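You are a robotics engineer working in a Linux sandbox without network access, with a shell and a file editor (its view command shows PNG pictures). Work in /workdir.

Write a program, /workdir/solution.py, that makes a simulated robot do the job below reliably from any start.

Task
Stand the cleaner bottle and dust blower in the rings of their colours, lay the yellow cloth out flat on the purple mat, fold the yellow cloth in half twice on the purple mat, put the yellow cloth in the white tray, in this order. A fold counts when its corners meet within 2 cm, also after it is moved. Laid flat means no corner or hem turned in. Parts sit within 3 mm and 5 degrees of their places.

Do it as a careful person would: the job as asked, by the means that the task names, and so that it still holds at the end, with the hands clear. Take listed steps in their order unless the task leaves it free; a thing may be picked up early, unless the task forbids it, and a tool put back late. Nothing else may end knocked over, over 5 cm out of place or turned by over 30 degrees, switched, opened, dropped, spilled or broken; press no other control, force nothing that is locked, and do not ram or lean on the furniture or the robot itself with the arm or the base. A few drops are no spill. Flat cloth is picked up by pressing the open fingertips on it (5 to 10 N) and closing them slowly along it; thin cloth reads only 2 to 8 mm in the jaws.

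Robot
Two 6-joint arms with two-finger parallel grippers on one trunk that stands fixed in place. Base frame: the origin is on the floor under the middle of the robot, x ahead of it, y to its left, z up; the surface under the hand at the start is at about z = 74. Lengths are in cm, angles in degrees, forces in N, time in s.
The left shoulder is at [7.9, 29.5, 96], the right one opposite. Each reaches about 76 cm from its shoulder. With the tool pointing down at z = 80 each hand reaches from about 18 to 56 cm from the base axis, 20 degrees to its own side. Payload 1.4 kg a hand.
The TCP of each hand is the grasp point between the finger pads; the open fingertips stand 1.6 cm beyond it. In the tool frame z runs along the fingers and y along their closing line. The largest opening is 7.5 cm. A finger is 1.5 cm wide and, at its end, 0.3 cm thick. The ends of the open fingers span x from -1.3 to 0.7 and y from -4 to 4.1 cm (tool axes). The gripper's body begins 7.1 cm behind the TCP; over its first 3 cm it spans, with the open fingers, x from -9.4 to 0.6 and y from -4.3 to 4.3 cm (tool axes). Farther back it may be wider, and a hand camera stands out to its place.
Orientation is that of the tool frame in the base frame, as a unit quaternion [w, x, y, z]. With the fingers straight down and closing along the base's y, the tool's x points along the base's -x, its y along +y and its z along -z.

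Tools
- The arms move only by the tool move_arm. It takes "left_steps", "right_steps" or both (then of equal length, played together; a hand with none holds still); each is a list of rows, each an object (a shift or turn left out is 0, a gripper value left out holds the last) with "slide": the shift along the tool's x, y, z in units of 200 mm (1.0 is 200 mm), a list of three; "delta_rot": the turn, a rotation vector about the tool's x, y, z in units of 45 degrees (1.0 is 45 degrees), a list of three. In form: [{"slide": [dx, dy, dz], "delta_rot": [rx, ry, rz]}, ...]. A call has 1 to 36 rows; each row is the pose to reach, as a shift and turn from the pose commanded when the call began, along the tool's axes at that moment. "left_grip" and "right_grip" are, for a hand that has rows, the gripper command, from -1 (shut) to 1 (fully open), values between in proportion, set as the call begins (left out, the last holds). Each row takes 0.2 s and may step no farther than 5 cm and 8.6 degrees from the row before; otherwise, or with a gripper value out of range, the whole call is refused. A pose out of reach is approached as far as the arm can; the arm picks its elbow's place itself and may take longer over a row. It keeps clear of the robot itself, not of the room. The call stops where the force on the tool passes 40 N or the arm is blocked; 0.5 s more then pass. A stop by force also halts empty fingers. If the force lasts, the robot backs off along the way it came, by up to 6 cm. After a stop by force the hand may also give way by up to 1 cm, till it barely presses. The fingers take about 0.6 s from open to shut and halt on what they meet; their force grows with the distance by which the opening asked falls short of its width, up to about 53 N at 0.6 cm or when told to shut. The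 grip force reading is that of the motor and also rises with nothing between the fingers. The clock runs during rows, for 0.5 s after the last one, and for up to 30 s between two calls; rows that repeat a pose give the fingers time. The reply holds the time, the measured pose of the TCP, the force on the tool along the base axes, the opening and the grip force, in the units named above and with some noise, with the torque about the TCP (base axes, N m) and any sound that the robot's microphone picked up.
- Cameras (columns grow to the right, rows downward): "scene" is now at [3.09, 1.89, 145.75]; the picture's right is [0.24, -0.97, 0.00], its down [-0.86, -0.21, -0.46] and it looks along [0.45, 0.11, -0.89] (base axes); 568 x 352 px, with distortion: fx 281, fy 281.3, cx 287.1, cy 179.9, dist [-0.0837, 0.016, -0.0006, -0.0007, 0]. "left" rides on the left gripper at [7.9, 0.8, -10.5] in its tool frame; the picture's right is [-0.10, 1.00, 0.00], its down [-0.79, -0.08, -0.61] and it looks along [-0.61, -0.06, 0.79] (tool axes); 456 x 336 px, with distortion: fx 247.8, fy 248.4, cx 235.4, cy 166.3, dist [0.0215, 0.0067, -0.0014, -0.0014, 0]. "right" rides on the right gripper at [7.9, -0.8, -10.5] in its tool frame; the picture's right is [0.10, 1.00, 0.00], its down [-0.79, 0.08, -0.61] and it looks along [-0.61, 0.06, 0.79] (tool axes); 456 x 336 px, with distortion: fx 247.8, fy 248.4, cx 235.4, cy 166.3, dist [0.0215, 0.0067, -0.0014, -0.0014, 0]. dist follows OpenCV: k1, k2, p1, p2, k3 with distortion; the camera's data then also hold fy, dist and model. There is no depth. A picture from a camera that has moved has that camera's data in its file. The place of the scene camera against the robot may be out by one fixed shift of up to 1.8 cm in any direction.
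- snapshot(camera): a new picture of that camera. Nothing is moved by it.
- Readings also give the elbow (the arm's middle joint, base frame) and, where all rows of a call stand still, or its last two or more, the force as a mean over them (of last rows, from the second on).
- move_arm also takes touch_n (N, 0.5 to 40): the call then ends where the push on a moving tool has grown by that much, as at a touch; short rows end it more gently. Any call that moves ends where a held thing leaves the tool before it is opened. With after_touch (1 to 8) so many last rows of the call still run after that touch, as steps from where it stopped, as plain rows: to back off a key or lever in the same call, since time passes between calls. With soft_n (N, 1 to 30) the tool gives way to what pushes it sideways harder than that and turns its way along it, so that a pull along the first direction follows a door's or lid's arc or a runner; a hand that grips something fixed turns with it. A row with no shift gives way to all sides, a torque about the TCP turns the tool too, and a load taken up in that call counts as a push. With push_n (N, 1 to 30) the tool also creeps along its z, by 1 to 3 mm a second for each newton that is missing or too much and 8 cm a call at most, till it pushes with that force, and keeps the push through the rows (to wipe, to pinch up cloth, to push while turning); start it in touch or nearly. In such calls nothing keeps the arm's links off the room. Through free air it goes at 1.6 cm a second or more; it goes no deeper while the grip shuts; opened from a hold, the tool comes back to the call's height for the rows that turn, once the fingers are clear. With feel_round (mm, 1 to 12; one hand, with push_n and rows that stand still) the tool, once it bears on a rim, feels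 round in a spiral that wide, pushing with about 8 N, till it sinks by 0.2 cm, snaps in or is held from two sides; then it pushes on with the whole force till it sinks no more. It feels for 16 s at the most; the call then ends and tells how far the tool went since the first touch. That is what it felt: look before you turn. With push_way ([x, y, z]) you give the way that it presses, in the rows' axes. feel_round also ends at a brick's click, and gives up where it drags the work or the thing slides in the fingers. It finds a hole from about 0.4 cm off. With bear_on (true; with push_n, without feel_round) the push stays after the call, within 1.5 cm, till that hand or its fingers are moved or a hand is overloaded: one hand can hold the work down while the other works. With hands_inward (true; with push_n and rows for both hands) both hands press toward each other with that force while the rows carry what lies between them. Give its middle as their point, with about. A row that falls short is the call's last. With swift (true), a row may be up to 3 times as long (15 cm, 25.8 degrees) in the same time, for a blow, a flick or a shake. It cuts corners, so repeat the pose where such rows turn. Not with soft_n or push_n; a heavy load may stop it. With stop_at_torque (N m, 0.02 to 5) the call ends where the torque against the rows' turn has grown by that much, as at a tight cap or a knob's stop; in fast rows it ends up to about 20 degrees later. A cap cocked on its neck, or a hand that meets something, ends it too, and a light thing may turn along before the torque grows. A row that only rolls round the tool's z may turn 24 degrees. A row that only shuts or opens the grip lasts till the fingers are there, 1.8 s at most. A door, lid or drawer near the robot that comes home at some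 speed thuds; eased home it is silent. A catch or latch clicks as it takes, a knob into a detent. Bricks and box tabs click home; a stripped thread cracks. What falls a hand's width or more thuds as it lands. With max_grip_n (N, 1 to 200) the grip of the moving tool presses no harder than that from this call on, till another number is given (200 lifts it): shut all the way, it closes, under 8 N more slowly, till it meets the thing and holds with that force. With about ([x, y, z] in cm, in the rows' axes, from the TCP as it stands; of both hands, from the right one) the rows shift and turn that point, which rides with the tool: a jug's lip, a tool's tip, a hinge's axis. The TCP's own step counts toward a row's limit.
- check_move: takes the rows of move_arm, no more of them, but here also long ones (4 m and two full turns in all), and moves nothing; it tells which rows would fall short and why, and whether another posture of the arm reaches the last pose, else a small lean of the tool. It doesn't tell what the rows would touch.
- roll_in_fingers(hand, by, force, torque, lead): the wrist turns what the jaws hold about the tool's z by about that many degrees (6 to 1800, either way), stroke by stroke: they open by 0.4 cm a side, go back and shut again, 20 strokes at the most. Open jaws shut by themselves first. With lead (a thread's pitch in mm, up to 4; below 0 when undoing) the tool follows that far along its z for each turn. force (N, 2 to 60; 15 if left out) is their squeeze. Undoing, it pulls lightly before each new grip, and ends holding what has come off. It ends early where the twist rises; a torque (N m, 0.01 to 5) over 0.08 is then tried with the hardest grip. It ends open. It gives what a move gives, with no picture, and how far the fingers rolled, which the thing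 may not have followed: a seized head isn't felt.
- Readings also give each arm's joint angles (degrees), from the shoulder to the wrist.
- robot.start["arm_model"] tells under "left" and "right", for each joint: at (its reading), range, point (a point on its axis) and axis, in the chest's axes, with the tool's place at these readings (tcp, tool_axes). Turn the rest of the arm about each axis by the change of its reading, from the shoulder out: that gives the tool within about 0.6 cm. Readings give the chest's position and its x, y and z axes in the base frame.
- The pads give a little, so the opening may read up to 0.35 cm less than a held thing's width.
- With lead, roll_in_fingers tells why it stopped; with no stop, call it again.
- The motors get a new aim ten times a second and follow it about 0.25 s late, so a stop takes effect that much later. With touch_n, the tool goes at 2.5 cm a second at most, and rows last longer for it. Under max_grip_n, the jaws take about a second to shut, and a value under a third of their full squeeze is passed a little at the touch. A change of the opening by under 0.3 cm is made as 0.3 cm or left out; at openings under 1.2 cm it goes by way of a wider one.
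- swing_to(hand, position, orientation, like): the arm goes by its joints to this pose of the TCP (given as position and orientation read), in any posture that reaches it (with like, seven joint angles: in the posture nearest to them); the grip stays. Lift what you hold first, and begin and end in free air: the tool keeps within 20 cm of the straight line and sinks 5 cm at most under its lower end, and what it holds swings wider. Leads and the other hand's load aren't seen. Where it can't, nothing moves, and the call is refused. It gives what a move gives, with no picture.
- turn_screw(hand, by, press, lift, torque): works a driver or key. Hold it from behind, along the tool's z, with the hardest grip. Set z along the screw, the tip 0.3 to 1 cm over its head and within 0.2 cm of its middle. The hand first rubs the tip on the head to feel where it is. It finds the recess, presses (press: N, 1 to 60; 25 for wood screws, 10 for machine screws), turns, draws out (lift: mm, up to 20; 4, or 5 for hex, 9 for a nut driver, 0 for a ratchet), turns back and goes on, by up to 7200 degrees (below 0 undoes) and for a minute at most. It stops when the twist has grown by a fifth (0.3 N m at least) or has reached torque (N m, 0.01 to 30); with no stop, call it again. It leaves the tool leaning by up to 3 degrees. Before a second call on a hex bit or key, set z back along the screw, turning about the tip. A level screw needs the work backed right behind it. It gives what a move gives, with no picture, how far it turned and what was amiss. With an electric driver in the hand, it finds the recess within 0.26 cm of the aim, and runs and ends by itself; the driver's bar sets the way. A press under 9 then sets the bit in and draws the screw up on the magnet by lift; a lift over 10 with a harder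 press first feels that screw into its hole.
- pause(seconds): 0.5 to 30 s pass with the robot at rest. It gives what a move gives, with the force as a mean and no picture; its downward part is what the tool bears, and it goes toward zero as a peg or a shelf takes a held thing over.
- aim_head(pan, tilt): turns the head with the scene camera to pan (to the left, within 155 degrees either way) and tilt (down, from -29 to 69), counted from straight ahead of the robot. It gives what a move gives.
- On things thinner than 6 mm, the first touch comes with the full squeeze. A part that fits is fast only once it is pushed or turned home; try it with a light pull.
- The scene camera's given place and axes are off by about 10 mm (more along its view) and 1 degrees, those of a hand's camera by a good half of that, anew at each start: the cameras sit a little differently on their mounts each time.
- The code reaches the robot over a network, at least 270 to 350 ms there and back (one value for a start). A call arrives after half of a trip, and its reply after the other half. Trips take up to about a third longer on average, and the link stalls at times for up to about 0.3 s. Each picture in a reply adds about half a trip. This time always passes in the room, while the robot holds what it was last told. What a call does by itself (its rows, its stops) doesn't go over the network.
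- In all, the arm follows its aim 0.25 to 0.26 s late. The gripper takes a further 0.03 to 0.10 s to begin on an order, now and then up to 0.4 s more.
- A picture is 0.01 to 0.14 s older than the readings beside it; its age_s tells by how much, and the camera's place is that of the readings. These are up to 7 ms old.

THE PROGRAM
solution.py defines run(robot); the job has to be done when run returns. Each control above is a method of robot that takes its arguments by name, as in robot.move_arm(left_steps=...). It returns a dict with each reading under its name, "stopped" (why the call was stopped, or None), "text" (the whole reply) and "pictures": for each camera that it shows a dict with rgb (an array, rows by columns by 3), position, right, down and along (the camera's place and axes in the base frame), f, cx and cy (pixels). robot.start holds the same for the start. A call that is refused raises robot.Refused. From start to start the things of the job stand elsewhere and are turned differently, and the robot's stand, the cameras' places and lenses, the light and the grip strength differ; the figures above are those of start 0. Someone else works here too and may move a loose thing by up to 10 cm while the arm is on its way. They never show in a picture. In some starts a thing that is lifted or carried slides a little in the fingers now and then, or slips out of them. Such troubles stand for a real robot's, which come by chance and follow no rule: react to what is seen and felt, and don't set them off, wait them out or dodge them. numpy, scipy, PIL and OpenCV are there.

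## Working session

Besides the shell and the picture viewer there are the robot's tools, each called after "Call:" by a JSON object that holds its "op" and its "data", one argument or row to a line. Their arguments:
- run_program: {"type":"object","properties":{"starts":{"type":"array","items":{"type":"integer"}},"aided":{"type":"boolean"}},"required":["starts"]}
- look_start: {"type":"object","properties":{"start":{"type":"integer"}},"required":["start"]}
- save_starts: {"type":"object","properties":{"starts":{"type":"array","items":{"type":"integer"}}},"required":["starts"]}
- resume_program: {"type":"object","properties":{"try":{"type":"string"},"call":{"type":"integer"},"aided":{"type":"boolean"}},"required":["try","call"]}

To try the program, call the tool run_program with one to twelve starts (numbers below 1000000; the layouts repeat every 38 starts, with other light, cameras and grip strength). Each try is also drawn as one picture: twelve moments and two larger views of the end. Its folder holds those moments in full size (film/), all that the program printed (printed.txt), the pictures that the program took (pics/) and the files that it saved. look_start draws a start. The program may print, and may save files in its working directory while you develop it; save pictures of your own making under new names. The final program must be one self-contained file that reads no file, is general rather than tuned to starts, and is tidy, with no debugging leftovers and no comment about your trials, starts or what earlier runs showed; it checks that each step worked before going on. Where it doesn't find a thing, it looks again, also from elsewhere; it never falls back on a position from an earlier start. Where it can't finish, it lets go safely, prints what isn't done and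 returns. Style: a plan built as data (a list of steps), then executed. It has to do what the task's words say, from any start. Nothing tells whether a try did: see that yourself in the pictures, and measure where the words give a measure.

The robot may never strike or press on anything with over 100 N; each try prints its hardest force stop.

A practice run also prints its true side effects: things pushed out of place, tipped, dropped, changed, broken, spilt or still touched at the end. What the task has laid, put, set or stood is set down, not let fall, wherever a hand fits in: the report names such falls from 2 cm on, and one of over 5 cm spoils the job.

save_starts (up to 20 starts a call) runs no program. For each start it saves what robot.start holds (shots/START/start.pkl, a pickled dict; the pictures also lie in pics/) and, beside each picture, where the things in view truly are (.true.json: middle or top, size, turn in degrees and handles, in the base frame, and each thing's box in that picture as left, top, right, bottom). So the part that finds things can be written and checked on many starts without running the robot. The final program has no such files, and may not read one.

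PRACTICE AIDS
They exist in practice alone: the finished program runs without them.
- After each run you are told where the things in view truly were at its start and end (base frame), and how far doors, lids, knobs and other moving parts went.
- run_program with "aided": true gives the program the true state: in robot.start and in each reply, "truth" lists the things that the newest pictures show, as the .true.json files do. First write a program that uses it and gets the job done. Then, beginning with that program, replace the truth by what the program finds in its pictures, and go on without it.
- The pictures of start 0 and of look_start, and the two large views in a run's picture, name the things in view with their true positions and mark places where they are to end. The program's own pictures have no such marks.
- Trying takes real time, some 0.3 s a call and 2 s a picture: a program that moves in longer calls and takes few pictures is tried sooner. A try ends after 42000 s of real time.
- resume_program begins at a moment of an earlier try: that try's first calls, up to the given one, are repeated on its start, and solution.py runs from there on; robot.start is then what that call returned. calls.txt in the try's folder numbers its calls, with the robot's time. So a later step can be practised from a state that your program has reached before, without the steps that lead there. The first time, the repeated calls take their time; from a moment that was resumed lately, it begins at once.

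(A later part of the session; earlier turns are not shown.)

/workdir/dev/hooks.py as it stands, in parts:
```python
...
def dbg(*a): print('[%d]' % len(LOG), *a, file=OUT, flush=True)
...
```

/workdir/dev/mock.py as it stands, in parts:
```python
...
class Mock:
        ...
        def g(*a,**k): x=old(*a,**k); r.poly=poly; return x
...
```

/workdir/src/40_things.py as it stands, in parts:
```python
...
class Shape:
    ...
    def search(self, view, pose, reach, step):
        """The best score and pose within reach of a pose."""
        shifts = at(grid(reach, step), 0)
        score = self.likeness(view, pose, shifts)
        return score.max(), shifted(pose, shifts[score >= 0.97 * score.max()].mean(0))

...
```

```bash
cd /workdir && cat src/50_sheet.py; cat dev/mock.py; cat dev/mock2.py; python dev/tv.py 151_start2:227,335
```

```text
# ---------------------------------------------------------------- the cloth in a picture

SIDE = 35.4
DIAGONAL = SIDE * math.sqrt(2)
INSET = 2.1             # from a hem to the middle of a pinch whose ridge crosses it


def own_fingers(view):
    """Mask of what a hand's own fingers and body hide from its camera."""
    mask = np.zeros(view.hue.shape, np.uint8)
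    if view.name in HANDS:
        finger = np.array([(x, view.gap / 2 + y, z) for z, xs, ys in ((TIP, (-0.8, 0.7), (0, 0.4)), (-7, (-9.4, 0.7), (0, 2.4)))
                           for x in xs for y in ys])
        body = np.array([(x, y, z) for x in (-9.4, 0.7) for y in (-6.2, 6.2) for z in (-6.8, -9)])
        for part in (finger, finger * [1, -1, 1], body):
            pixels = view.project(view.hand_pose[0] + part @ view.hand_pose[1].T)
            cv2.fillConvexPoly(mask, cv2.convexHull(np.clip(pixels, -2000, 2000).astype(np.int32)), 1)
    return cv2.dilate(mask, np.ones((13, 13)))


class Sheet:
    """The outline of the cloth on the table, anticlockwise, as one picture shows it."""

    SPACING = 0.25

    def __init__(self, view, survey, height=0.2):
        pixels = np.argwhere(view.colour("yellow"))[:, ::-1]
        x, y = survey.to_mat(view.on_plane(pixels, survey.table)).T
        mask = np.zeros(view.hue.shape, np.uint8)
        mask[pixels[:, 1], pixels[:, 0]] = (np.abs(x) < MAT[0] / 2 + 0.5) & (np.abs(y) < 53)
        patches = outlines(cv2.morphologyEx(mask, cv2.MORPH_OPEN, np.ones((3, 3))), 150)
        if not patches:
            raise Setback("the yellow cloth is not in sight")
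        patches.sort(key=lambda outline: -cv2.contourArea(outline.astype(np.float32)))
        patches = [self.traced(view, pixels, survey.table + height) for pixels in patches]
        self.points, self.sure = patches[0][:, :2], patches[0][:, 2] > 0.99
        self.share = cv2.contourArea(self.points.astype(np.float32)) / SIDE ** 2
        self.borders = np.vstack([np.c_[rows[:, :2], -outward(rows[:, :2])][rows[:, 2] > 0.99] for rows in patches])

    def traced(self, view, pixels, z):
        """Evenly spaced points of an outline, with whether each is a true edge."""
        normals = outward(pixels, 2)
        pixels = steepest(view.smooth @ np.float32([0.5, 0.5, -1]), pixels, -normals, 2)[0]
        sure = view.shows(pixels, 4) & (sample(own_fingers(view), pixels) == 0)
        rows = np.c_[view.on_plane(pixels, z)[:, :2].clip(-150, 150), sure]
        if cv2.contourArea(rows[:, :2].astype(np.float32), True) < 0:
            rows = rows[::-1]
        along = np.cumsum(length(rows[:, :2] - np.roll(rows[:, :2], 1, 0)))
        return np.array([np.interp(np.arange(0, along[-1], self.SPACING), along, column, period=along[-1]) for column in rows.T]).T

    def extreme(self, way):
        """Index of the point that lies farthest along a way."""
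        return (self.points @ way).argmax()

    def tip_near(self, place, way):
        """The point that stands out farthest along a way near a place, or that place if none is to be seen."""
        close = (length(self.points - place) < 5) & self.sure
        index = np.where(close, self.points @ way, -np.inf).argmax()
        return self.points[index] if close[np.arange(index - 2, index + 3) % len(close)].all() else place

    def inner_points(self):
        """Points inside of the outline, the farthest from it first."""
        points, contour = self.points.mean(0) + grid(18, 2), self.points.astype(np.float32)
        depths = np.array([cv2.pointPolygonTest(contour, point.tolist(), True) for point in points])
        return points[np.argsort(-depths)[:(depths > 2).sum()]]

    def side_grip(self, index, other_end, side, least):
        """Where to pinch the side that leaves a hem's end, beyond what is turned in there, and how far that is from the hem."""
        tip, out = self.points[index], unit(self.points[index] - other_end)
        depths, widths = ((self.points[(index + side * np.arange(90)) % len(self.points)] - tip) @ np.c_[side * left_of(out), out]).T
        margins = least + np.array([0, 1.6, 3.2])
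        before, width, beyond = (np.interp(margins + step, np.maximum.accumulate(depths), widths) for step in (-2, 0, 2))
        best = np.maximum(beyond - before, 1.2).argmin()
        return tip + margins[best] * side * left_of(out) + (width[best] - INSET) * out, margins[best]

    def hems(self, index, span=4.0):
        """The directions in which the outline leaves one of its points."""
        steps = round(span / self.SPACING)
        return [unit(self.points[(index + way * steps) % len(self.points)] - self.points[index]) for way in (1, -1)]

    def corner(self, index, span=4.0):
        """A point of the outline, the way into the cloth from it and its inner angle."""
        ahead, back = self.hems(index, span)
        angle = (bearing(back) - bearing(ahead)) % 360
        return self.points[index], heading(bearing(ahead) + angle / 2), angle

    def tips(self):
        """Indices of the points that stand out, the sharpest first."""
        found = []
        for index in sorted({self.extreme(heading(way)) for way in range(0, 360, 15)}, key=lambda k: max(self.corner(k)[2], 60)):
            if self.sure[index] and all(length(self.points[index] - self.points[known]) > 3 for known in found):
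                found.append(index)
        return found

    def bulge(self, first, last):
        """How far the outline from one point on to another strays from their chord."""
        points = self.points[np.arange(first, first + (last - first) % len(self.points) + 1) % len(self.points)]
        return np.abs((points - points[0]) @ left_of(unit(points[-1] - points[0]))).max()

    def edge_offset(self, place, inward, reach, span=1.6, straight=0.8):
        """How far inward of a place the edge runs that has the cloth on that side; not a number if none is seen."""
        across, along = ((self.borders[:, :2] - place) @ np.c_[inward, left_of(inward)]).T
        near = (np.abs(across) < reach) & (np.abs(along) < span) & (self.borders[:, 2:4] @ inward > straight)
        return np.median(across[near]) if near.sum() > 3 else math.nan


class Quad:
    """The four straight edges that fit an outline best."""

    def __init__(self, sheet, yaw):
        box = cv2.boxPoints(cv2.minAreaRect(sheet.points.astype(np.float32)))
        yaw += wrap(bearing(box[1] - box[0]) - yaw, 90)
        indices = [sheet.extreme(heading(yaw + way)) for way in (-135, -45, 45, 135)]
        self.tips = tips = sheet.points[indices]
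        self.angles = np.array([sheet.corner(index, 3)[2] for index in indices])
        normals, offsets = [], []
        for a, b in zip(tips, np.roll(tips, -1, 0)):
            along, across = ((sheet.points - a) @ np.c_[unit(b - a), left_of(unit(b - a))]).T
            points = np.vstack([a, b, sheet.points[(np.abs(across) < 2.5) & (along > 1) & (along < length(b - a) - 1)]])
            line = cv2.fitLine(points.astype(np.float32), cv2.DIST_L1, 0, 0.01, 0.01).ravel().astype(float)
            normals.append(left_of(line[:2]) * np.sign(line[:2] @ (b - a)))
            offsets.append(normals[-1] @ line[2:])
        normals, offsets = np.array(normals), np.array(offsets)
        # Anticlockwise from the near right corner; the sides are the right, far, left and near one.
        self.corners = np.array([np.linalg.lstsq(normals[[k - 1, k]], offsets[[k - 1, k]], rcond=None)[0] for k in range(4)])
        self.sides = length(np.roll(self.corners, -1, 0) - self.corners)
        self.middle = self.corners.mean(0)
        self.left = unit(self.corners[2:].sum(0) - self.corners[:2].sum(0))
        self.ahead = -left_of(self.left)
        self.ragged = np.abs((sheet.points @ normals.T - offsets).min(1)).max()
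        self.blunt = length(sheet.points - self.corners[:, None]).min(1)

    def hems(self, k):
        return unit(self.corners[[(k + 1) % 4, k - 1]] - self.corners[k])

    def measures(self, depth, width, leeway):
        """Whether its sides are as long as given."""
        return np.abs(self.sides - [depth, width, depth, width]).max() < leeway


def bare_hem(view, z, middle, way, ends):
    """How far the lower hem of a fold stands out at two places along it, or None; the upper hem shows as a dark line."""
    along, across = np.arange(-14, 14.1, 0.5), np.arange(-3, 8, 0.05)
    pixels = view.project(at(middle + along[:, None, None] * left_of(way) + across[:, None] * way, z))
    light = sample(view.rgb @ np.float32([0.5, 0.5, 0]), pixels) + 1
    yellow = sample(view.colour("yellow"), pixels) > 0.5
    seen = (yellow[:, :120].sum(1) > 10) & ~yellow[:, 0] & view.shows(pixels[:, 40]) & (sample(own_fingers(view), pixels[:, 70]) == 0)
    if seen.sum() < 20:
        raise Setback("the yellow cloth is not where it was seen")
    dips = 1 - light / cv2.morphologyEx(light, cv2.MORPH_CLOSE, np.ones((1, 15)))
    dips = np.array([np.roll(row, -first)[:100] for row, first in zip(dips[seen], yellow[seen].argmax(1))])
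    dips[:, :4] = 0
    dips = cv2.GaussianBlur(np.minimum(dips, 0.3), (9, 1), 2)
    lines = grid(3.5, 0.05) + 1
    at_along = lines.mean(1)[:, None] + np.diff(lines) * along[seen] / np.diff(ends)
    scores = dips[np.arange(len(dips)), np.clip(np.round(at_along / 0.05).astype(int), 0, 99)].mean(1)
    return lines[scores.argmax()] - 0.2 if scores.max() > 0.06 else None


def upper_layer(view, z, corner, hems):
    """Places, counted along both hems from the outline's corner, from which the top layer runs on; lower ones lie in its shade."""
    ticks = np.arange(-3, 11, 0.05)
    pixels = view.project(at(corner + ticks[:, None, None] * hems[0] + ticks[:, None] * hems[1], z))
    yellow = cv2.medianBlur(sample(view.colour("yellow"), pixels), 5) > 0.5
    if not yellow[:140, :140].any():
        raise Setback("the yellow cloth is not where it was seen")
    light = np.log(sample(view.rgb @ np.float32([0.5, 0.5, 0]), pixels) + 1)
    rises = [np.gradient(cv2.GaussianBlur(light, (0, 0), x, sigmaY=y), 0.05, axis=axis) for axis, (x, y) in enumerate(((6, 1.5), (1.5, 6)))]
    unbroken = cv2.blur(np.float32((np.maximum(*rises) > 0.24) | ~yellow), (70, 70), anchor=(0, 0)) < 0.028
    return 0.05 * (np.argwhere(unbroken) - np.argwhere(yellow[:140, :140]).min(0))
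# kinematic stand-in for the robot with a painted cloth: finds crashes and tight spots in the cloth steps
exec(open('/workdir/dev/lib.py').read())
class Mock:
    class Refused(Exception): pass
    def __init__(s,n):
        s.start,s.T=start(n); s.pose={h:Arm(h,s.start).read for h in HANDS}; s.gap={h:7.5 for h in HANDS}; s.t=0; s.poly=None
        s.mount={}
        for h in HANDS:
            v=View(s.start['pictures'][h]); s.mount[h]=((v.position-s.pose[h][0])@s.pose[h][1], s.pose[h][1].T@v.axes)
    def reply(s):
        r={'stopped':None,'t':s.t}
        for h in HANDS:
            x,y,z,w=Rotation.from_matrix(s.pose[h][1]).as_quat(); r.update({h+'_position':s.pose[h][0],h+'_orientation':[w,x,y,z],h+'_finger_gap':s.gap[h],h+'_ft_force':[0,0,0]})
        return r
    def move_arm(s,**k):
        w=s.w; rows={}
        for h in HANDS:
            if h+'_steps' in k:
                p,a=w.arms[h].told; rows[h]=[(p+a@np.array(r.get('slide',[0,0,0]))*20,a@turn(np.array(r.get('delta_rot',[0,0,0]))*45)) for r in k[h+'_steps']]
                if h+'_grip' in k: s.gap[h]=max(.25,(k[h+'_grip']+1)*3.75)
        n=len(next(iter(rows.values()))); s.t+=n*.2+.9
        import sys; f=sys._getframe(1); names=[]
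        while f: names.append(f.f_code.co_name); f=f.f_back
        name='<'.join(x for x in names if x not in('call','move','sweep','carry','<module>','travel','run_all'))
        worst={}
        for i in range(n):
            for h in rows: s.pose[h]=rows[h][i]
            room=room_between(*[w.arms[h].balls(s.pose[h]) for h in HANDS]); worst['room']=min(worst.get('room',(99,)),(room-4,i))
            for h in rows:
                b=hand_balls(s.gap[h]); pts=s.pose[h][0]+b[:,:3]@s.pose[h][1].T
                worst[h+' free']=min(worst.get(h+' free',(99,)),((w.free_space(pts,None)-b[:,3]).min()-1,i))
                worst[h+' table']=min(worst.get(h+' table',(99,)),((pts[:,2]-74-b[:,3])[b[:,2]<-3].min(),i))
                worst[h+' slack']=min(worst.get(h+' slack',(99,)),(w.arms[h].slack(s.pose[h])/4-.5,i))
        bad={k:'%.1f@%d/%d'%(v[0],v[1],n) for k,v in worst.items() if v[0]<0}
        if bad: print('    ',name,bad)
        if 'push_n' in k:
            for h in rows: p,a=s.pose[h]; s.pose[h]=at(p,74-TIP*a[2,2]+abs(a[2,1])*(s.gap[h]/2+.3)),a
        return s.reply()
    def aim_head(s,**k): return s.reply()
    def snapshot(s,camera):
        pic=dict(s.start['pictures'][camera])
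        if camera in HANDS:
            p,a=s.pose[camera]; pos,ax=p+a@s.mount[camera][0],a@s.mount[camera][1]
        else: pos=np.array(pic['position']); ax=turn([0,0,bearing(s.w.survey.from_mat([0,3]))])@turn([0,60,0])@np.array([[0,0,1],[-1,0,0],[0,-1,0.]])
        pic.update(position=pos,right=ax[:,0],down=ax[:,1],along=ax[:,2]); v=View(pic)
        im=np.zeros(pic['rgb'].shape,np.uint8); im[:]=(100,60,170)
        P=s.poly() if callable(s.poly) else s.poly
        P=np.vstack([np.linspace(a,b,30) for a,b in zip(P,np.roll(P,-1,0))]); P=at(P,74.2); P=P[(P-pos)@ax[:,2]>3]
        cv2.fillPoly(im,[np.round(v.project(P)*8).astype(np.int32)],(200,160,20),cv2.LINE_AA,3); pic['rgb']=im
        return dict(s.reply(),pictures={camera:pic})
def run_all(n):
    r=Mock(n); w=r.w=Worker(r); T=r.T; yaw=-45 if n==14 else 0
    w.survey.state[33:36]=*T['mat_top']['top'][:2],yaw
    tr=T.get('tray') or T.get('tray_top'); w.tray=(np.array((tr.get('centre') or tr['top'])[:2]),yaw); w.locate_tray=lambda v:True
    for t in RINGS: w.poses[t]=w.in_tray(RING_SPOTS[t]),np.eye(3)
    print('start',n,'mat',w.survey.mat_middle,'tray',w.survey.to_mat(w.tray[0]))
    for h in HANDS: r.pose[h]=w.parked(h); w.arms[h].take(r.reply()); w.arms[h].told=w.arms[h].read
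    d=Spreader(w); f=Folder(w); r.poly=np.array([[30,-10],[40,-10],[40,0],[30,0.]]); d.survey_bench()
    print('   reach',d.within_reach(),[round(float(length(d.spot(45,g*SIDE/2)-w.arms[h].linkage.base))) for h,g in SIGN.items()])
    box=lambda x0,x1,y0,y1: np.array([d.spot(*p) for p in ((x0,y0),(x1,y0),(x1,y1),(x0,y1))])
    def step(name,fn):
        try: t=r.t; fn(); print('  ',name,'ok %.0fs'%(r.t-t))
        except Setback as e: print('  ',name,'SETBACK',e); d.put_down(); f.put_down()
    def hook(obj,name,poly):
        old=getattr(obj,name)
        def g(*a,**k): x=old(*a,**k); r.poly=poly; return x
        setattr(obj,name,g)
    def rect(c,way,dp,wd): return np.array([c+x*dp/2*heading(yaw+way)+y*wd/2*heading(yaw+way+90) for x,y in ((-1,-1),(1,-1),(1,1),(-1,1))])
    if 'S' in MODE:
        r.poly=np.array([w.survey.from_mat(p) for p in ((-20,-42),(-3,-40),(0,-28),(-18,-26))])
        hook(d,'trail',lambda:np.array([d.place_of('right')+x*unit(d.spot(38,14)-d.place_of('right') if n!=28 else heading(130))+y*left_of(heading(90 if n!=28 else 130)) for x,y in ((-3,0),(30,-10),(46,0),(30,10))]) if not hasattr(d,'_k') else d._k)
        old_trail=d.trail
        def trail():
            old_trail(); r.poly=r.poly()
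        d.trail=trail
        shapes=[rect(d.spot(45,0),-10,33,35),np.array([d.spot(*p) for p in ((30,-12),(63,-17),(60,12),(45,14))])]; old_rough=d.lay_roughly
        def rough(): old_rough(); r.poly=shapes.pop() if len(shapes)>1 else shapes[0]
        d.lay_roughly=rough; hook(d,'lay',rect(d.spot(45,0),0,26,35))
        step('open_out',lambda:d.open_out(d.survey_bench(),0))
        for rot in (0,-25):
            for way in (-1,1):
                r.poly=rect(d.spot(45,0),rot,35,35)
                step('lay %d %d'%(rot,way),lambda:d.lay_by_hem(d.survey_bench(),[-way]*3) or print('   no hem'))
    if 'M' in MODE:
        r.poly=rect(d.spot(45,0),0,35,35)
        for name,places in (('stretch',(NEAR,FAR,LEFT,RIGHT)),('smooth',range(4))):
            for place in places: step('%s %s'%(name,place),lambda:getattr(d,name)(Quad(d.survey_bench(),0),place) or print('   not reached'))
    if 'F' in MODE:
        r.poly=rect(d.spot(45,0),0,35.4,35.4); print('   flat',d.is_flat(d.survey_bench()))
        old=f.fold
        def fold(ahead,end,way,ru,tilt):
            old(ahead,end,way,ru,tilt); r.poly=rect(end-7.6*way,bearing(way)-yaw,17.7,35.4 if tilt==0 else 17.7)
        f.fold=fold; hm=f.hem_misses; answers=[0,0,-1,1]; sm=f.side_miss; sa=[0,1]; f.side_miss=lambda q:(print('   side',sm(q)),sa.pop())[1]
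        def misses(*a): hm(*a); return dict.fromkeys(HANDS,answers.pop())
        f.hem_misses=misses; eo=Sheet.edge_offset; Sheet.edge_offset=lambda s,p,i,r,*a: 1 if r==5 else eo(s,p,i,r,*a)
        step('fold1',f.fold_once); step('fold2',f.fold_twice)
        hook(f,'scoop',rect(w.in_tray(CLOTH_SPOT)[:2],0,17.7,17.7)); step('tray',f.draw_into_tray)
    if 'T' in MODE:
        r.poly=rect(w.in_tray(CLOTH_SPOT)[:2],0,17.7,17.7); step('fetch',lambda:d.open_out(d.survey_bench(),0))
    w.park()
MODE=sys.argv[1]
for n in sys.argv[2:]: run_all(int(n))
_t=open('/workdir/dev/mock.py').read(); exec(_t[:_t.index('MODE=sys.argv[1]')])
_t=open("/workdir/dev/e104.py").read(); exec(_t[_t.index("#VARIANTS"):_t.index("#END")]); _f0=Folder.fold
def fold(s,a,e,w,r,t):
    if not t: return _f0(s,a,e,w,r,t)
    def note(tag,way,ways):
        if ways: print(tag,{h[0]:[int(np.degrees(np.arccos(min(1,s.worker.reaching(h,t)[1][:,2]@t[1][:,2])))) for t in rows] for h,rows in ways.items()})
    vary(s,a,list(VARIANTS),note)
Folder.fold=fold; MODE='F'
for n in sys.argv[1:]: run_all(int(n))
```

View /workdir/view/a.png

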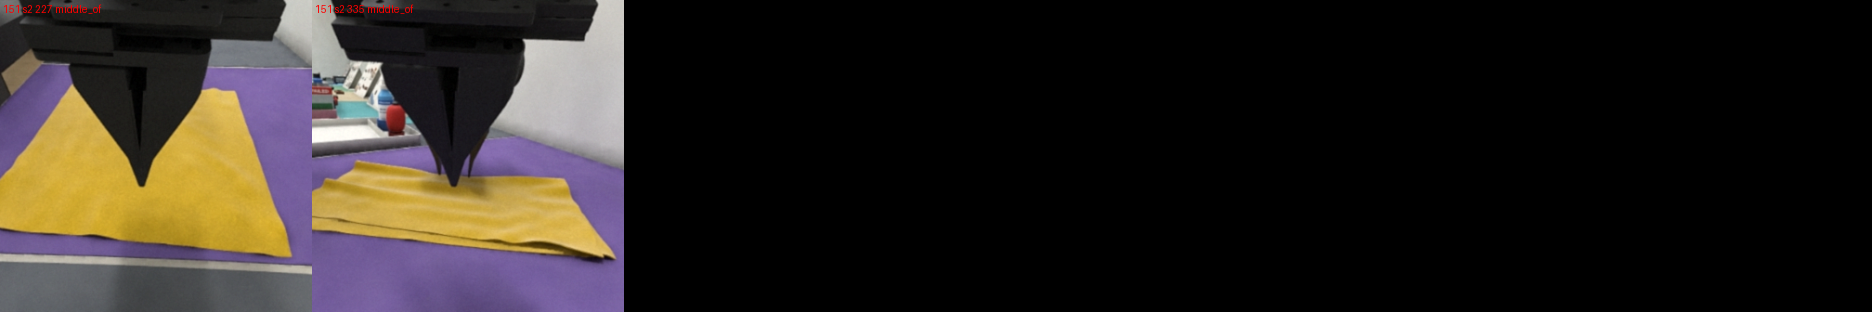

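```bash
cd /workdir && grep -n "middle\|held\|pinched\|layers\|pressed" runs/151_start2/dbg.txt | head -50; cat src/60_job.py; cat src/20_rig.py
```

```text
26:[104]    pinched right [ 41.7 -37. ] yaw -25 lean 8 gap 0.22
29:[120]    pinched right [42.7 -5.1] yaw 92 lean 8 gap 0.23
32:[132]    pinched left [48.7 -4.4] yaw -93 lean 16 gap 0.35
37:[147]    pinched left [36.9  0.4] yaw -32 lean 8 gap 0.28
44:[171]    STOPPED stopped in row 2 (right hand): the held thing left the tool; the commanded pose is now the measured one
45:[173]    pinched left [41.8 17.1] yaw -95 lean 8 gap 0.23 right [ 39.3 -13.7] yaw 85 lean 8 gap 0.22
64:[225]    middle left along 0.34 in -0.16 true along 0.37
65:[227]    middle right along 2.14 in 0.24 true along 0.29
66:[233]    pressed left off [ 0.06 -0.04] h -0.24 right off [0.   0.01] h -0.13
67:[238]    STOPPED stopped in row 2 (right hand): the held thing left the tool; the commanded pose is now the measured one
68:[240]    pinched left [45.1 15.2] yaw -93 lean 8 gap 0.22 right [ 41.2 -16. ] yaw 87 lean 8 gap 0.22
69:[242]    held left gap 0.22 +[37.3 15.9] -[36.6 15.3] right gap 0.22 +[17.5 37.4] -[14.4 36.5]
75:[259]    pressed left off [ 0.11 -0.34] h -0.10 right off [-0.01  0.17] h 0.15
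82:[274]    pressed left off [-0.03 -0.26] h 0.40 right off [-0.07  0.14] h 0.23
89:[291]    pressed left off [ 0.05 -0.32] h -0.12 right off [-0.28  0.45] h 0.29
96:[308]    pressed left off [ 0.01 -0.05] h 0.37 right off [-0.1   0.07] h -0.03
110:[328]    middle left along -0.21 in -0.23 true along -0.77
111:[333]    pressed left off [-0.02 -0.  ] h -0.07
112:[335]    middle right along 1.80 in -0.91 true along -0.02
113:[340]    pressed right off [-0.32 -0.17] h 0.45
116:[349]    pressed right off [-0.02 -0.05] h 0.44
119:[358]    pressed right off [-0.08 -0.02] h 0.44
121:[363]    STOPPED stopped in row 2 (left hand): the held thing left the tool; the commanded pose is now the measured one
122:[365]    STOPPED stopped in row 2 (left hand): the held thing left the tool; the commanded pose is now the measured one
124:[367]    layers left gap 0.28 h 1.00
125:[368] >> pinched left L [1.26 1.16] R [-0.54  1.95] lens T 30.4 B 31.2 z [0.3 0.1 0.6 0.1]
126:[368]    layers right gap 0.32 h 1.63
127:[369] >> pinched right L [1.26 1.16] R [-0.54  1.95] lens T 30.4 B 31.2 z [0.3 0.1 0.6 0.1]


# ---------------------------------------------------------------- the job

# Poses for the survey: distance from the arm's base, bearing from the mat's middle, height, turn, lean.
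LOOKS = [(30, 0, 27, 0, 15), (33, -16, 22, 60, 10), (40, 0, 29, 35, 35), (41, 8, 21, 75, 5), (50, 0, 22, 0, 30),
         (41, -8, 21, -75, 5), (40, 0, 29, -35, 35), (33, 16, 22, -60, 10), (26, 0, 21, 0, -8)]

PLATE = np.array([17.5, 42.0, 88.0])            # how far the robot's own plate reaches ahead, aside and up
# How far a way rises over its higher end and swerves to its left; None leaves that to the joints.
DETOURS = [(None, 0), (0, 0), (4, 0), (None, 5), (None, -5), (0, 7), (0, -7), (0, None), (8, 0), (0, 13), (0, -13), (12, 0), (6, 10), (6, -10)]
ARMS_APART = 3.5                                # the robot keeps its arms this far from each other


def box_distance(beyond):
    """Distance from a box, given how far points lie beyond its faces."""
    return length(np.maximum(beyond, 0)) + np.minimum(beyond.max(-1), 0)


class Worker:
    """Moves and looks that every step of the job needs."""

    def __init__(self, robot):
        self.rig = Rig(robot)
        self.arms = self.rig.arms
        self.survey = Survey(self.rig)
        self.poses = {}         # where the bottle and the blower were last seen
        self.tray = None        # its middle and turn

    @property
    def table(self):
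        return self.survey.table

    def parked(self, hand):
        way = self.survey.mat_yaw + (42 if hand == "left" else -12)
        return at(self.arms[hand].linkage.base + 19 * heading(way), self.table + 26), facing(way, 7)

    def is_parked(self, hand):
        return length(self.arms[hand].pose[0] - self.parked(hand)[0]) < 3.5

    def park(self, *hands):
        """Gets hands out of the way; where one has crossed to the other's side, the farther one goes first."""
        hands = sorted(hands or HANDS, key=lambda hand: -self.arms[hand].pose[0][0])
        crossed = any(SIGN[hand] * self.arms[hand].pose[0][1] < -5 for hand in hands)
        for group in [hands] * (not crossed) + [[hand] for hand in hands] * 2:
            ways = {hand: self.route(hand, self.parked(hand)) for hand in group if not self.is_parked(hand)}
            if ways:
                self.rig.move(ways, opening=JAWS)

    def in_tray(self, spot, height=TRAY_FLOOR):
        return at(self.tray[0] + turn([0, 0, self.tray[1]])[:2, :2] @ spot, self.table + height)

    def free_space(self, points, ignore):
        """Distance of each point from all on and round the table that a hand must not hit."""
        height = points[:, 2] - self.table
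        x, y = self.survey.to_mat(points).T
        gaps = [MAT[0] / 2 - x, y + 52,
                box_distance(np.c_[points[:, 0], np.abs(points[:, 1]), points[:, 2]] - PLATE)]
        gaps += [box_distance(np.c_[length(points[:, :2] - arm.linkage.base) - 7, points[:, 2] - 104]) for arm in self.arms.values()]
        if self.tray:
            x, y = ((points[:, :2] - self.tray[0]) @ turn([0, 0, self.tray[1]])[:2, :2]).T
            rim = box_distance(np.abs(np.c_[x, y]) - TRAY / 2)
            walls = np.minimum(np.abs(rim), np.maximum(np.abs(x - 8.6), rim))
            gaps.append(box_distance(np.c_[walls - 0.3, height - TRAY_RIM - 0.8]))
        for thing, (base, frame) in self.poses.items():
            if thing is not ignore:
                local = (points - base) @ frame
                gaps.append(box_distance(np.c_[length(local[:, :2]) - thing.radius, local[:, 2] - thing.height, -local[:, 2]]))
        return np.min(gaps, 0)

    def margin(self, hand, poses, ignore=None, load=None):
        """The least room, in cm, that the hand and the joints have at these poses; a load is a thing and its hold."""
        balls = [hand_balls()]
        if load:
            ignore, (base, frame) = load
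            balls.append([(*(base + frame[:, 2] * level), ignore.radius) for level in np.arange(1.5, ignore.height - 1, 2.5)])
        balls = np.vstack(balls)
        points = np.vstack([position + balls[:, :3] @ axes.T for position, axes in poses])
        may_touch = np.tile(balls[:, 2] > -3, len(poses))
        gaps = np.minimum(self.free_space(points, ignore), points[:, 2] - self.table + 2.5 * may_touch)
        arm, neighbour = self.arms[hand], self.arms[other(hand)]
        beside = neighbour.balls(neighbour.goal)
        return min((gaps - np.tile(balls[:, 3], len(poses))).min(),
                   *(min(arm.slack(pose) / 4, room_between(arm.balls(pose), beside) - ARMS_APART) for pose in poses))

    def route(self, hand, goal, load=None):
        """Way points to a pose: straight if that is clear, else over or round what stands in the way."""
        arm = self.arms[hand]
        start = arm.goal
        joints = [arm.linkage.inverse(*pose) for pose in (start, goal)]
        side = at(unit(left_of(goal[0][:2] - start[0][:2])), 0)
        enough = min(2.5, self.margin(hand, [start, goal], load=load) - 0.1)
        tried = []
        for rise, aside in DETOURS:
            way = []
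            for share in (0.12, 0.3, 0.5, 0.7, 0.88):
                position, axes = arm.linkage.forward(joints[0] + (joints[1] - joints[0]) * share)
                if aside is not None:
                    position = between(start, goal, share)[0] + side * aside * math.sin(math.pi * share) ** 0.5
                if rise is not None:
                    position[2] = max(start[0][2], goal[0][2]) + rise
                way.append((position, axes))
            way.append(goal)
            tried.append((self.margin(hand, [row[0] for row in in_steps([start], zip(way), 3, 20)], load=load), way))
            if tried[-1][0] >= enough:
                return way
        return max(tried, key=lambda entry: entry[0])[1]

    def travel(self, hand, goal, load=None, **options):
        return self.rig.move({hand: self.route(hand, goal, load)}, **options)

    def tips(self, hand):
        """Where the fingertips of a hand were last sent, with the tool's axes."""
        position, axes = self.arms[hand].goal
        return position + TIP * axes[:, 2], axes

    def reaching(self, hand, tips):
        """The tool's pose for given fingertips, pitched outward and turned back as far as the arm's reach and wrist demand."""
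        arm = self.arms[hand]
        hinge = at(heading(arm.bearing_to(tips[0]) - 90), 0)
        tried = []
        for pitch in range(95):
            axes = turn(hinge * pitch) @ tips[1]
            roll = arm.linkage.inverse(tips[0] - TIP * axes[:, 2], axes)[5] - arm.offsets[5]
            axes = axes @ turn(UP * arm.linkage.sign * (np.clip(roll, *(arm.linkage.limits[5] + [7.5, -7.5])) - roll))
            pose = tips[0] - TIP * axes[:, 2], axes
            tried.append((arm.slack(pose), pose))
            if tried[-1][0] > 7:
                break
        return max(tried, key=lambda entry: entry[0])[1]

    def sweep(self, ways, step=2.2, **options):
        """Moves the fingertips of the hands through their way points at an even pace."""
        rows = in_steps([self.tips(hand) for hand in ways], zip(*ways.values()), step, 6)
        ways = {hand: [self.reaching(hand, tips) for tips in way] for hand, way in zip(ways, zip(*rows))}
        return self.rig.move(ways, step=4.5, **options)

    def find_mat(self):
        view = self.survey.view("scene", self.rig.robot.start["pictures"]["scene"])
        for pan in (None, 0, -40, 40):
            if pan is not None:
                self.rig.call("aim_head", pan=pan, tilt=58)
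                view = self.survey.look("scene")
            if self.survey.find_mat(view):
                return
        raise Trouble("the purple mat is not in sight")

    def calibrate(self):
        survey = self.survey
        self.find_mat()
        self.park()
        self.rig.call("aim_head", pan=bearing(survey.from_mat([0, 3])), tilt=60)
        view = survey.look("scene")
        survey.find_mat(view)
        survey.add(view)
        for hand, arm in self.arms.items():
            views = []
            for reach, swing, height, twist, lean in LOOKS:
                way = arm.bearing_to(survey.mat_middle) + swing
                pose = at(arm.linkage.base + reach * heading(way), self.table + height), facing(way + twist, lean)
                if arm.slack(pose) > 2:
                    self.rig.move({hand: pose}, hold=1)
                    views.append(survey.look(hand))
                    survey.add(views[-1])
            survey.add_fingers(views)
            self.park(hand)
        if survey.solve() > 1.5:
            raise Trouble("the cameras do not agree on the mat's place")

    def overview(self):
        """A picture of the bench with both arms out of the way."""
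        self.park()
        return self.survey.look("scene")

    def locate_tray(self, view):
        near = self.tray or (self.survey.from_mat([-14, 36]), self.survey.mat_yaw)
        score, middle, yaw = find_tray(view, self.table, *near)
        if score > 0.09:
            self.tray = middle, yaw
        return score > 0.09


# ---------------------------------------------------------------- the robot

# Balls (x, y, z, radius in the tool's frame) that cover a finger, from its inner face on, and the rest of the hand.
FINGER_BALLS = np.array([(0, 0.15, 1, 0.6), (-1, 0.7, -2, 1.4), (-1, 1, -5.5, 1.5), (-4, 1, -5.5, 1.5), (-8, 1, -7, 1.5)])
HAND_BALLS = np.array([(-4.4, 0, -12, 4.6), (-4.4, 0, -17, 4.5), (8, 0, -11, 2.4)])
LIMB_RADII = (7.0, 5.5, 4.5)


def hand_balls(opening=JAWS):
    finger = FINGER_BALLS + [0, opening / 2, 0, 0]
    return np.vstack([finger, finger * [1, -1, 1, 1], HAND_BALLS])


def room_between(a, b):
    """The least distance between two sets of balls."""
    return (length(a[:, None, :3] - b[:, :3]) - a[:, 3:] - b[:, 3]).min()


class Arm:
    """One arm: its linkage, its calibration and the pose that it was last told."""

    def __init__(self, hand, start):
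        self.hand = hand
        self.linkage = Linkage(start["arm_model"][hand], np.array(start["chest position"], float))
        self.offsets = np.zeros(6)
        self.take(start)
        self.told = self.read
        self.adrift = False

    def take(self, reply):
        w, x, y, z = reply[self.hand + "_orientation"]
        self.read = np.array(reply[self.hand + "_position"], float), Rotation.from_quat([x, y, z, w]).as_matrix()
        self.joints = self.linkage.inverse(*self.read)
        self.gap = reply[self.hand + "_finger_gap"]
        self.force = np.array(reply.get(self.hand + "_mean force", reply[self.hand + "_ft_force"]), float)

    @property
    def pose(self):
        """Where the tool truly is."""
        return self.linkage.forward(self.joints + self.offsets)

    @property
    def goal(self):
        """Where the tool would truly be if it had followed its last command exactly."""
        return self.linkage.forward(self.linkage.inverse(*self.told) + self.offsets)

    def command_for(self, pose):
        q = self.linkage.inverse(*pose)
        if q[2] <= self.linkage.crook:
            return pose
        return self.linkage.forward(q - self.offsets)

    def slack(self, pose):
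        return self.linkage.slack(self.linkage.inverse(*pose) - self.offsets)

    def bearing_to(self, point):
        return bearing(np.asarray(point)[:2] - self.linkage.base)

    def balls(self, pose):
        """Balls that cover the whole arm when its tool has a pose."""
        joints, hand = self.linkage.chain(self.linkage.inverse(*pose))[0], hand_balls(4.5)
        limbs = [np.c_[np.linspace(a, b, 6), np.full(6, radius)] for a, b, radius in zip(joints, joints[1:], LIMB_RADII)]
        return np.vstack(limbs + [np.c_[pose[0] + hand[:, :3] @ pose[1].T, hand[:, 3]]])


def between(a, b, share):
    return a[0] + (b[0] - a[0]) * share, a[1] @ turn(turn_of(a[1].T @ b[1]) * share)


def shifted(pose, shift):
    return pose[0] + shift, pose[1]


def in_steps(starts, legs, step, twist=7.5):
    """Cuts the legs of a way into steps; a leg holds one pose for each hand."""
    rows = []
    for leg in legs:
        count = max(max(length(b[0] - a[0]) / step, length(turn_of(a[1].T @ b[1])) / twist) for a, b in zip(starts, leg))
        count = max(1, math.ceil(count))
        rows += [[between(a, b, (i + 1) / count) for a, b in zip(starts, leg)] for i in range(count)]
        starts = leg
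    return rows


class Rig:
    """The robot, moved by true poses in the base frame."""

    def __init__(self, robot):
        self.robot = robot
        self.arms = {hand: Arm(hand, robot.start) for hand in HANDS}

    def call(self, name, **arguments):
        reply = getattr(self.robot, name)(**arguments)
        if "left_position" in reply:
            for arm in self.arms.values():
                arm.take(reply)
        return reply

    def move(self, ways, step=3.5, hold=0, opening=None, exact=False, **options):
        """Moves the hands through their way points, step cm a row; says whether they got through.

        With exact, the command makes up for how far each hand now rests off its last command."""
        arms = [self.arms[hand] for hand in ways]
        ways = [way if isinstance(way, list) else [way] for way in ways.values()]
        if exact:
            ways = [[shifted(pose, np.clip(arm.goal[0] - arm.pose[0], -1, 1)) for pose in way] for arm, way in zip(arms, ways)]
        rows = in_steps([arm.goal for arm in arms], zip(*ways), step)
        rows = [[arm.command_for(pose) for arm, pose in zip(arms, row)] for row in rows + rows[-1:] * hold]
        rows = in_steps([arm.told for arm in arms], rows, 4.9, 8.4)
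        for first in range(0, len(rows), 36):
            part = rows[first:first + 36]
            arguments = dict(options)
            for arm, poses in zip(arms, zip(*part)):
                position, axes = arm.told
                arguments[arm.hand + "_steps"] = [{"slide": ((p - position) @ axes / 20).round(6).tolist(),
                                                   "delta_rot": (turn_of(axes.T @ a) / 45).round(6).tolist()} for p, a in poses]
                if opening is not None:
                    arguments[arm.hand + "_grip"] = 2 * opening / JAWS - 1
            reply = self.call("move_arm", **arguments)
            yielding = "push_n" in options or "soft_n" in options
            short = bool(reply["stopped"])
            for arm, pose in zip(arms, part[-1]):
                short |= not yielding and (length(arm.read[0] - pose[0]) > 2.5 or length(turn_of(arm.read[1].T @ pose[1])) > 8)
            for arm, pose in zip(arms, part[-1]):
                arm.told = arm.read if short or yielding or arm.adrift else pose
                arm.adrift = short or yielding
            if short:
                return False
        return True

    def grip(self, hands, opening, **options):
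        """Opens or shuts fingers with the hands at rest."""
        for hand in hands:
            options.update({hand + "_steps": [{}], hand + "_grip": 2 * opening / JAWS - 1})
        self.call("move_arm", **options)
```

```bash
cd /workdir && python - <<'E'
import glob,re,numpy as np
rows=[]
for f in sorted(glob.glob('runs/15[01]_start*/dbg.txt')+glob.glob('runs/14[6-9]_start*/dbg.txt')):
    L=open(f).read().split('\n'); cur={}
    for l in L:
        m=re.search(r'middle (\w+) along (\S+) in (\S+) true along (\S+)',l)
        if m: cur[m[1]]=tuple(map(float,m.groups()[1:]))
        m=re.search(r'held left gap \S+ \+\[(.*?)\] -\[(.*?)\] right gap \S+ \+\[(.*?)\] -\[(.*?)\]',l)
        if m and len(cur)==2:
            try: v=[min(map(float,g.split())) for g in m.groups()]
            except: continue
            rows.append((f[5:-8],cur['left'][0],cur['left'][2],(v[1]-v[0])/2,-cur['right'][0],-cur['right'][2],(v[3]-v[2])/2))
for r in rows: print('%-13s L corr %5.2f true %5.2f pinch-off %5.2f | R corr %5.2f true %5.2f pinch-off %5.2f'%r)
E
cat dev/mock3.py; grep -h "middle" runs/15[01]_start*/dbg.txt | awk '{print $3, $5}' | sort -k1,1 -k2,2n | awk '{a[$1]=a[$1]" "$2} END{for(k in a) print k, a[k]}'
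```

```text
149_start10   L corr -0.72 true -1.26 pinch-off  0.30 | R corr -0.15 true -0.56 pinch-off  0.25
149_start12   L corr  0.04 true -0.25 pinch-off  0.60 | R corr -0.00 true -0.20 pinch-off  0.00
149_start15   L corr -0.34 true -0.10 pinch-off -0.35 | R corr  0.12 true -0.29 pinch-off  0.20
149_start16   L corr  0.19 true  0.15 pinch-off -0.40 | R corr  0.01 true -0.01 pinch-off -0.25
149_start21   L corr -0.30 true -0.11 pinch-off -0.40 | R corr  0.03 true  0.28 pinch-off -0.15
149_start27   L corr -0.28 true -0.04 pinch-off -0.30 | R corr -0.35 true -0.10 pinch-off -0.60
149_start3    L corr -0.21 true  0.05 pinch-off -0.30 | R corr  0.19 true  0.60 pinch-off -1.30
149_start5    L corr  0.01 true  0.18 pinch-off -0.40 | R corr  0.09 true  0.00 pinch-off -0.20
149_start8    L corr  0.17 true  0.20 pinch-off -0.30 | R corr  0.02 true  0.01 pinch-off -0.30
150_start0    L corr  0.06 true  0.09 pinch-off  0.05 | R corr -0.26 true -0.51 pinch-off -0.30
150_start0    L corr -0.03 true -0.32 pinch-off  0.00 | R corr -0.37 true  0.62 pinch-off -1.25
150_start11   L corr -0.18 true -0.30 pinch-off  0.30 | R corr -0.13 true -0.18 pinch-off  0.05
150_start13   L corr -0.23 true  0.33 pinch-off -0.90 | R corr -0.09 true -0.24 pinch-off -0.10
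150_start19   L corr -0.43 true -0.71 pinch-off -0.35 | R corr  0.07 true  0.78 pinch-off -0.75
150_start20   L corr -0.22 true -0.12 pinch-off -0.30 | R corr -0.33 true -0.23 pinch-off -0.10
150_start20   L corr -0.31 true -0.10 pinch-off -0.35 | R corr -0.23 true  0.36 pinch-off -0.85
150_start30   L corr -0.21 true -0.16 pinch-off -0.30 | R corr  0.12 true  0.52 pinch-off -0.65
150_start30   L corr -0.28 true -0.09 pinch-off -0.30 | R corr -0.06 true -0.41 pinch-off -0.50
150_start4    L corr -0.19 true -0.05 pinch-off -0.20 | R corr -0.22 true -0.01 pinch-off -0.05
150_start6    L corr -0.00 true  0.01 pinch-off -0.15 | R corr -0.24 true -0.06 pinch-off  0.00
150_start6    L corr -0.03 true  0.17 pinch-off -0.60 | R corr -0.24 true -0.10 pinch-off -0.25
150_start7    L corr  0.17 true  0.40 pinch-off  0.05 | R corr  0.49 true  0.60 pinch-off -0.55
150_start9    L corr -0.07 true -0.02 pinch-off -0.30 | R corr  0.31 true  0.09 pinch-off  0.20
150_start9    L corr -0.08 true -0.28 pinch-off -0.05 | R corr  0.25 true  0.61 pinch-off  0.00
151_start1    L corr  0.06 true  0.03 pinch-off -0.05 | R corr  0.45 true -0.09 pinch-off  0.30
151_start10   L corr -0.75 true -0.52 pinch-off -0.25 | R corr  0.06 true  0.25 pinch-off  0.05
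151_start12   L corr  0.08 true -0.74 pinch-off  1.10 | R corr -0.02 true -0.18 pinch-off  0.05
151_start16   L corr  0.11 true -0.36 pinch-off  0.20 | R corr  0.02 true -0.16 pinch-off  0.00
151_start2    L corr  0.34 true  0.37 pinch-off -0.30 | R corr -2.14 true -0.29 pinch-off -1.55
151_start21   L corr -0.31 true -0.55 pinch-off  0.20 | R corr -0.03 true  0.80 pinch-off -0.85
151_start23   L corr -0.18 true -0.21 pinch-off -0.15 | R corr  0.00 true -0.11 pinch-off -0.20
151_start3    L corr -0.21 true -0.20 pinch-off -0.25 | R corr  0.10 true -0.18 pinch-off  0.05
151_start5    L corr -0.18 true -0.46 pinch-off  0.05 | R corr -0.12 true -0.02 pinch-off -0.35
151_start8    L corr  0.27 true -0.31 pinch-off  0.45 | R corr  0.01 true  0.06 pinch-off  0.00
_t=open('/workdir/dev/mock.py').read(); exec(_t[:_t.index('MODE=sys.argv[1]')])
_f0=Folder.fold
def fold(s,ahead,end,way,run_up,tilt):
    grips={hand:(s.place_of(hand),s.worker.tips(hand)[1]) for hand in HANDS}; middle=np.mean([p for p,_ in grips.values()],0)
    print('near',round(s.near,1),'robot_line',round(s.robot_line,1),'tray_side',round(s.tray_side,1),'mat_side',round(s.mat_side,1),'end',s.on_bench(end).round(1))
    for hand,grip in grips.items():
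        out=[]
        for row in s.stations(grip,middle,ahead,end,way,run_up,tilt):
            tips=s.above(*row); pose=s.worker.reaching(hand,tips)
            out.append('%s p%.0f m%.1f'%(tips[0][:2].round(),np.degrees(np.arccos(min(1,pose[1][:,2]@tips[1][:,2]))),s.worker.margin(hand,[pose])))
        print('  ',hand,grip[1][:,2].round(2),*out)
    _f0(s,ahead,end,way,run_up,tilt)
Folder.fold=fold
MODE='F'
for n in sys.argv[1:]: run_all(int(n))
left  -0.75 -0.56 -0.43 -0.37 -0.35 -0.31 -0.31 -0.28 -0.25 -0.23 -0.23 -0.22 -0.21 -0.21 -0.21 -0.19 -0.19 -0.18 -0.18 -0.18 -0.18 -0.16 -0.14 -0.08 -0.08 -0.07 -0.07 -0.06 -0.04 -0.04 -0.04 -0.03 -0.03 -0.02 -0.00 -0.00 -0.00 0.01 0.05 0.05 0.05 0.06 0.06 0.08 0.11 0.17 0.24 0.27 0.34 1.29
right  -0.49 -0.45 -0.31 -0.25 -0.12 -0.11 -0.10 -0.07 -0.06 -0.02 -0.01 -0.00 0.02 0.03 0.03 0.04 0.05 0.06 0.09 0.12 0.13 0.13 0.16 0.17 0.19 0.22 0.23 0.24 0.24 0.26 0.30 0.33 0.37 0.39 0.42 0.43 0.44 0.49 0.50 0.51 0.54 0.54 0.55 0.55 0.56 0.63 0.63 0.94 1.80 2.14
```

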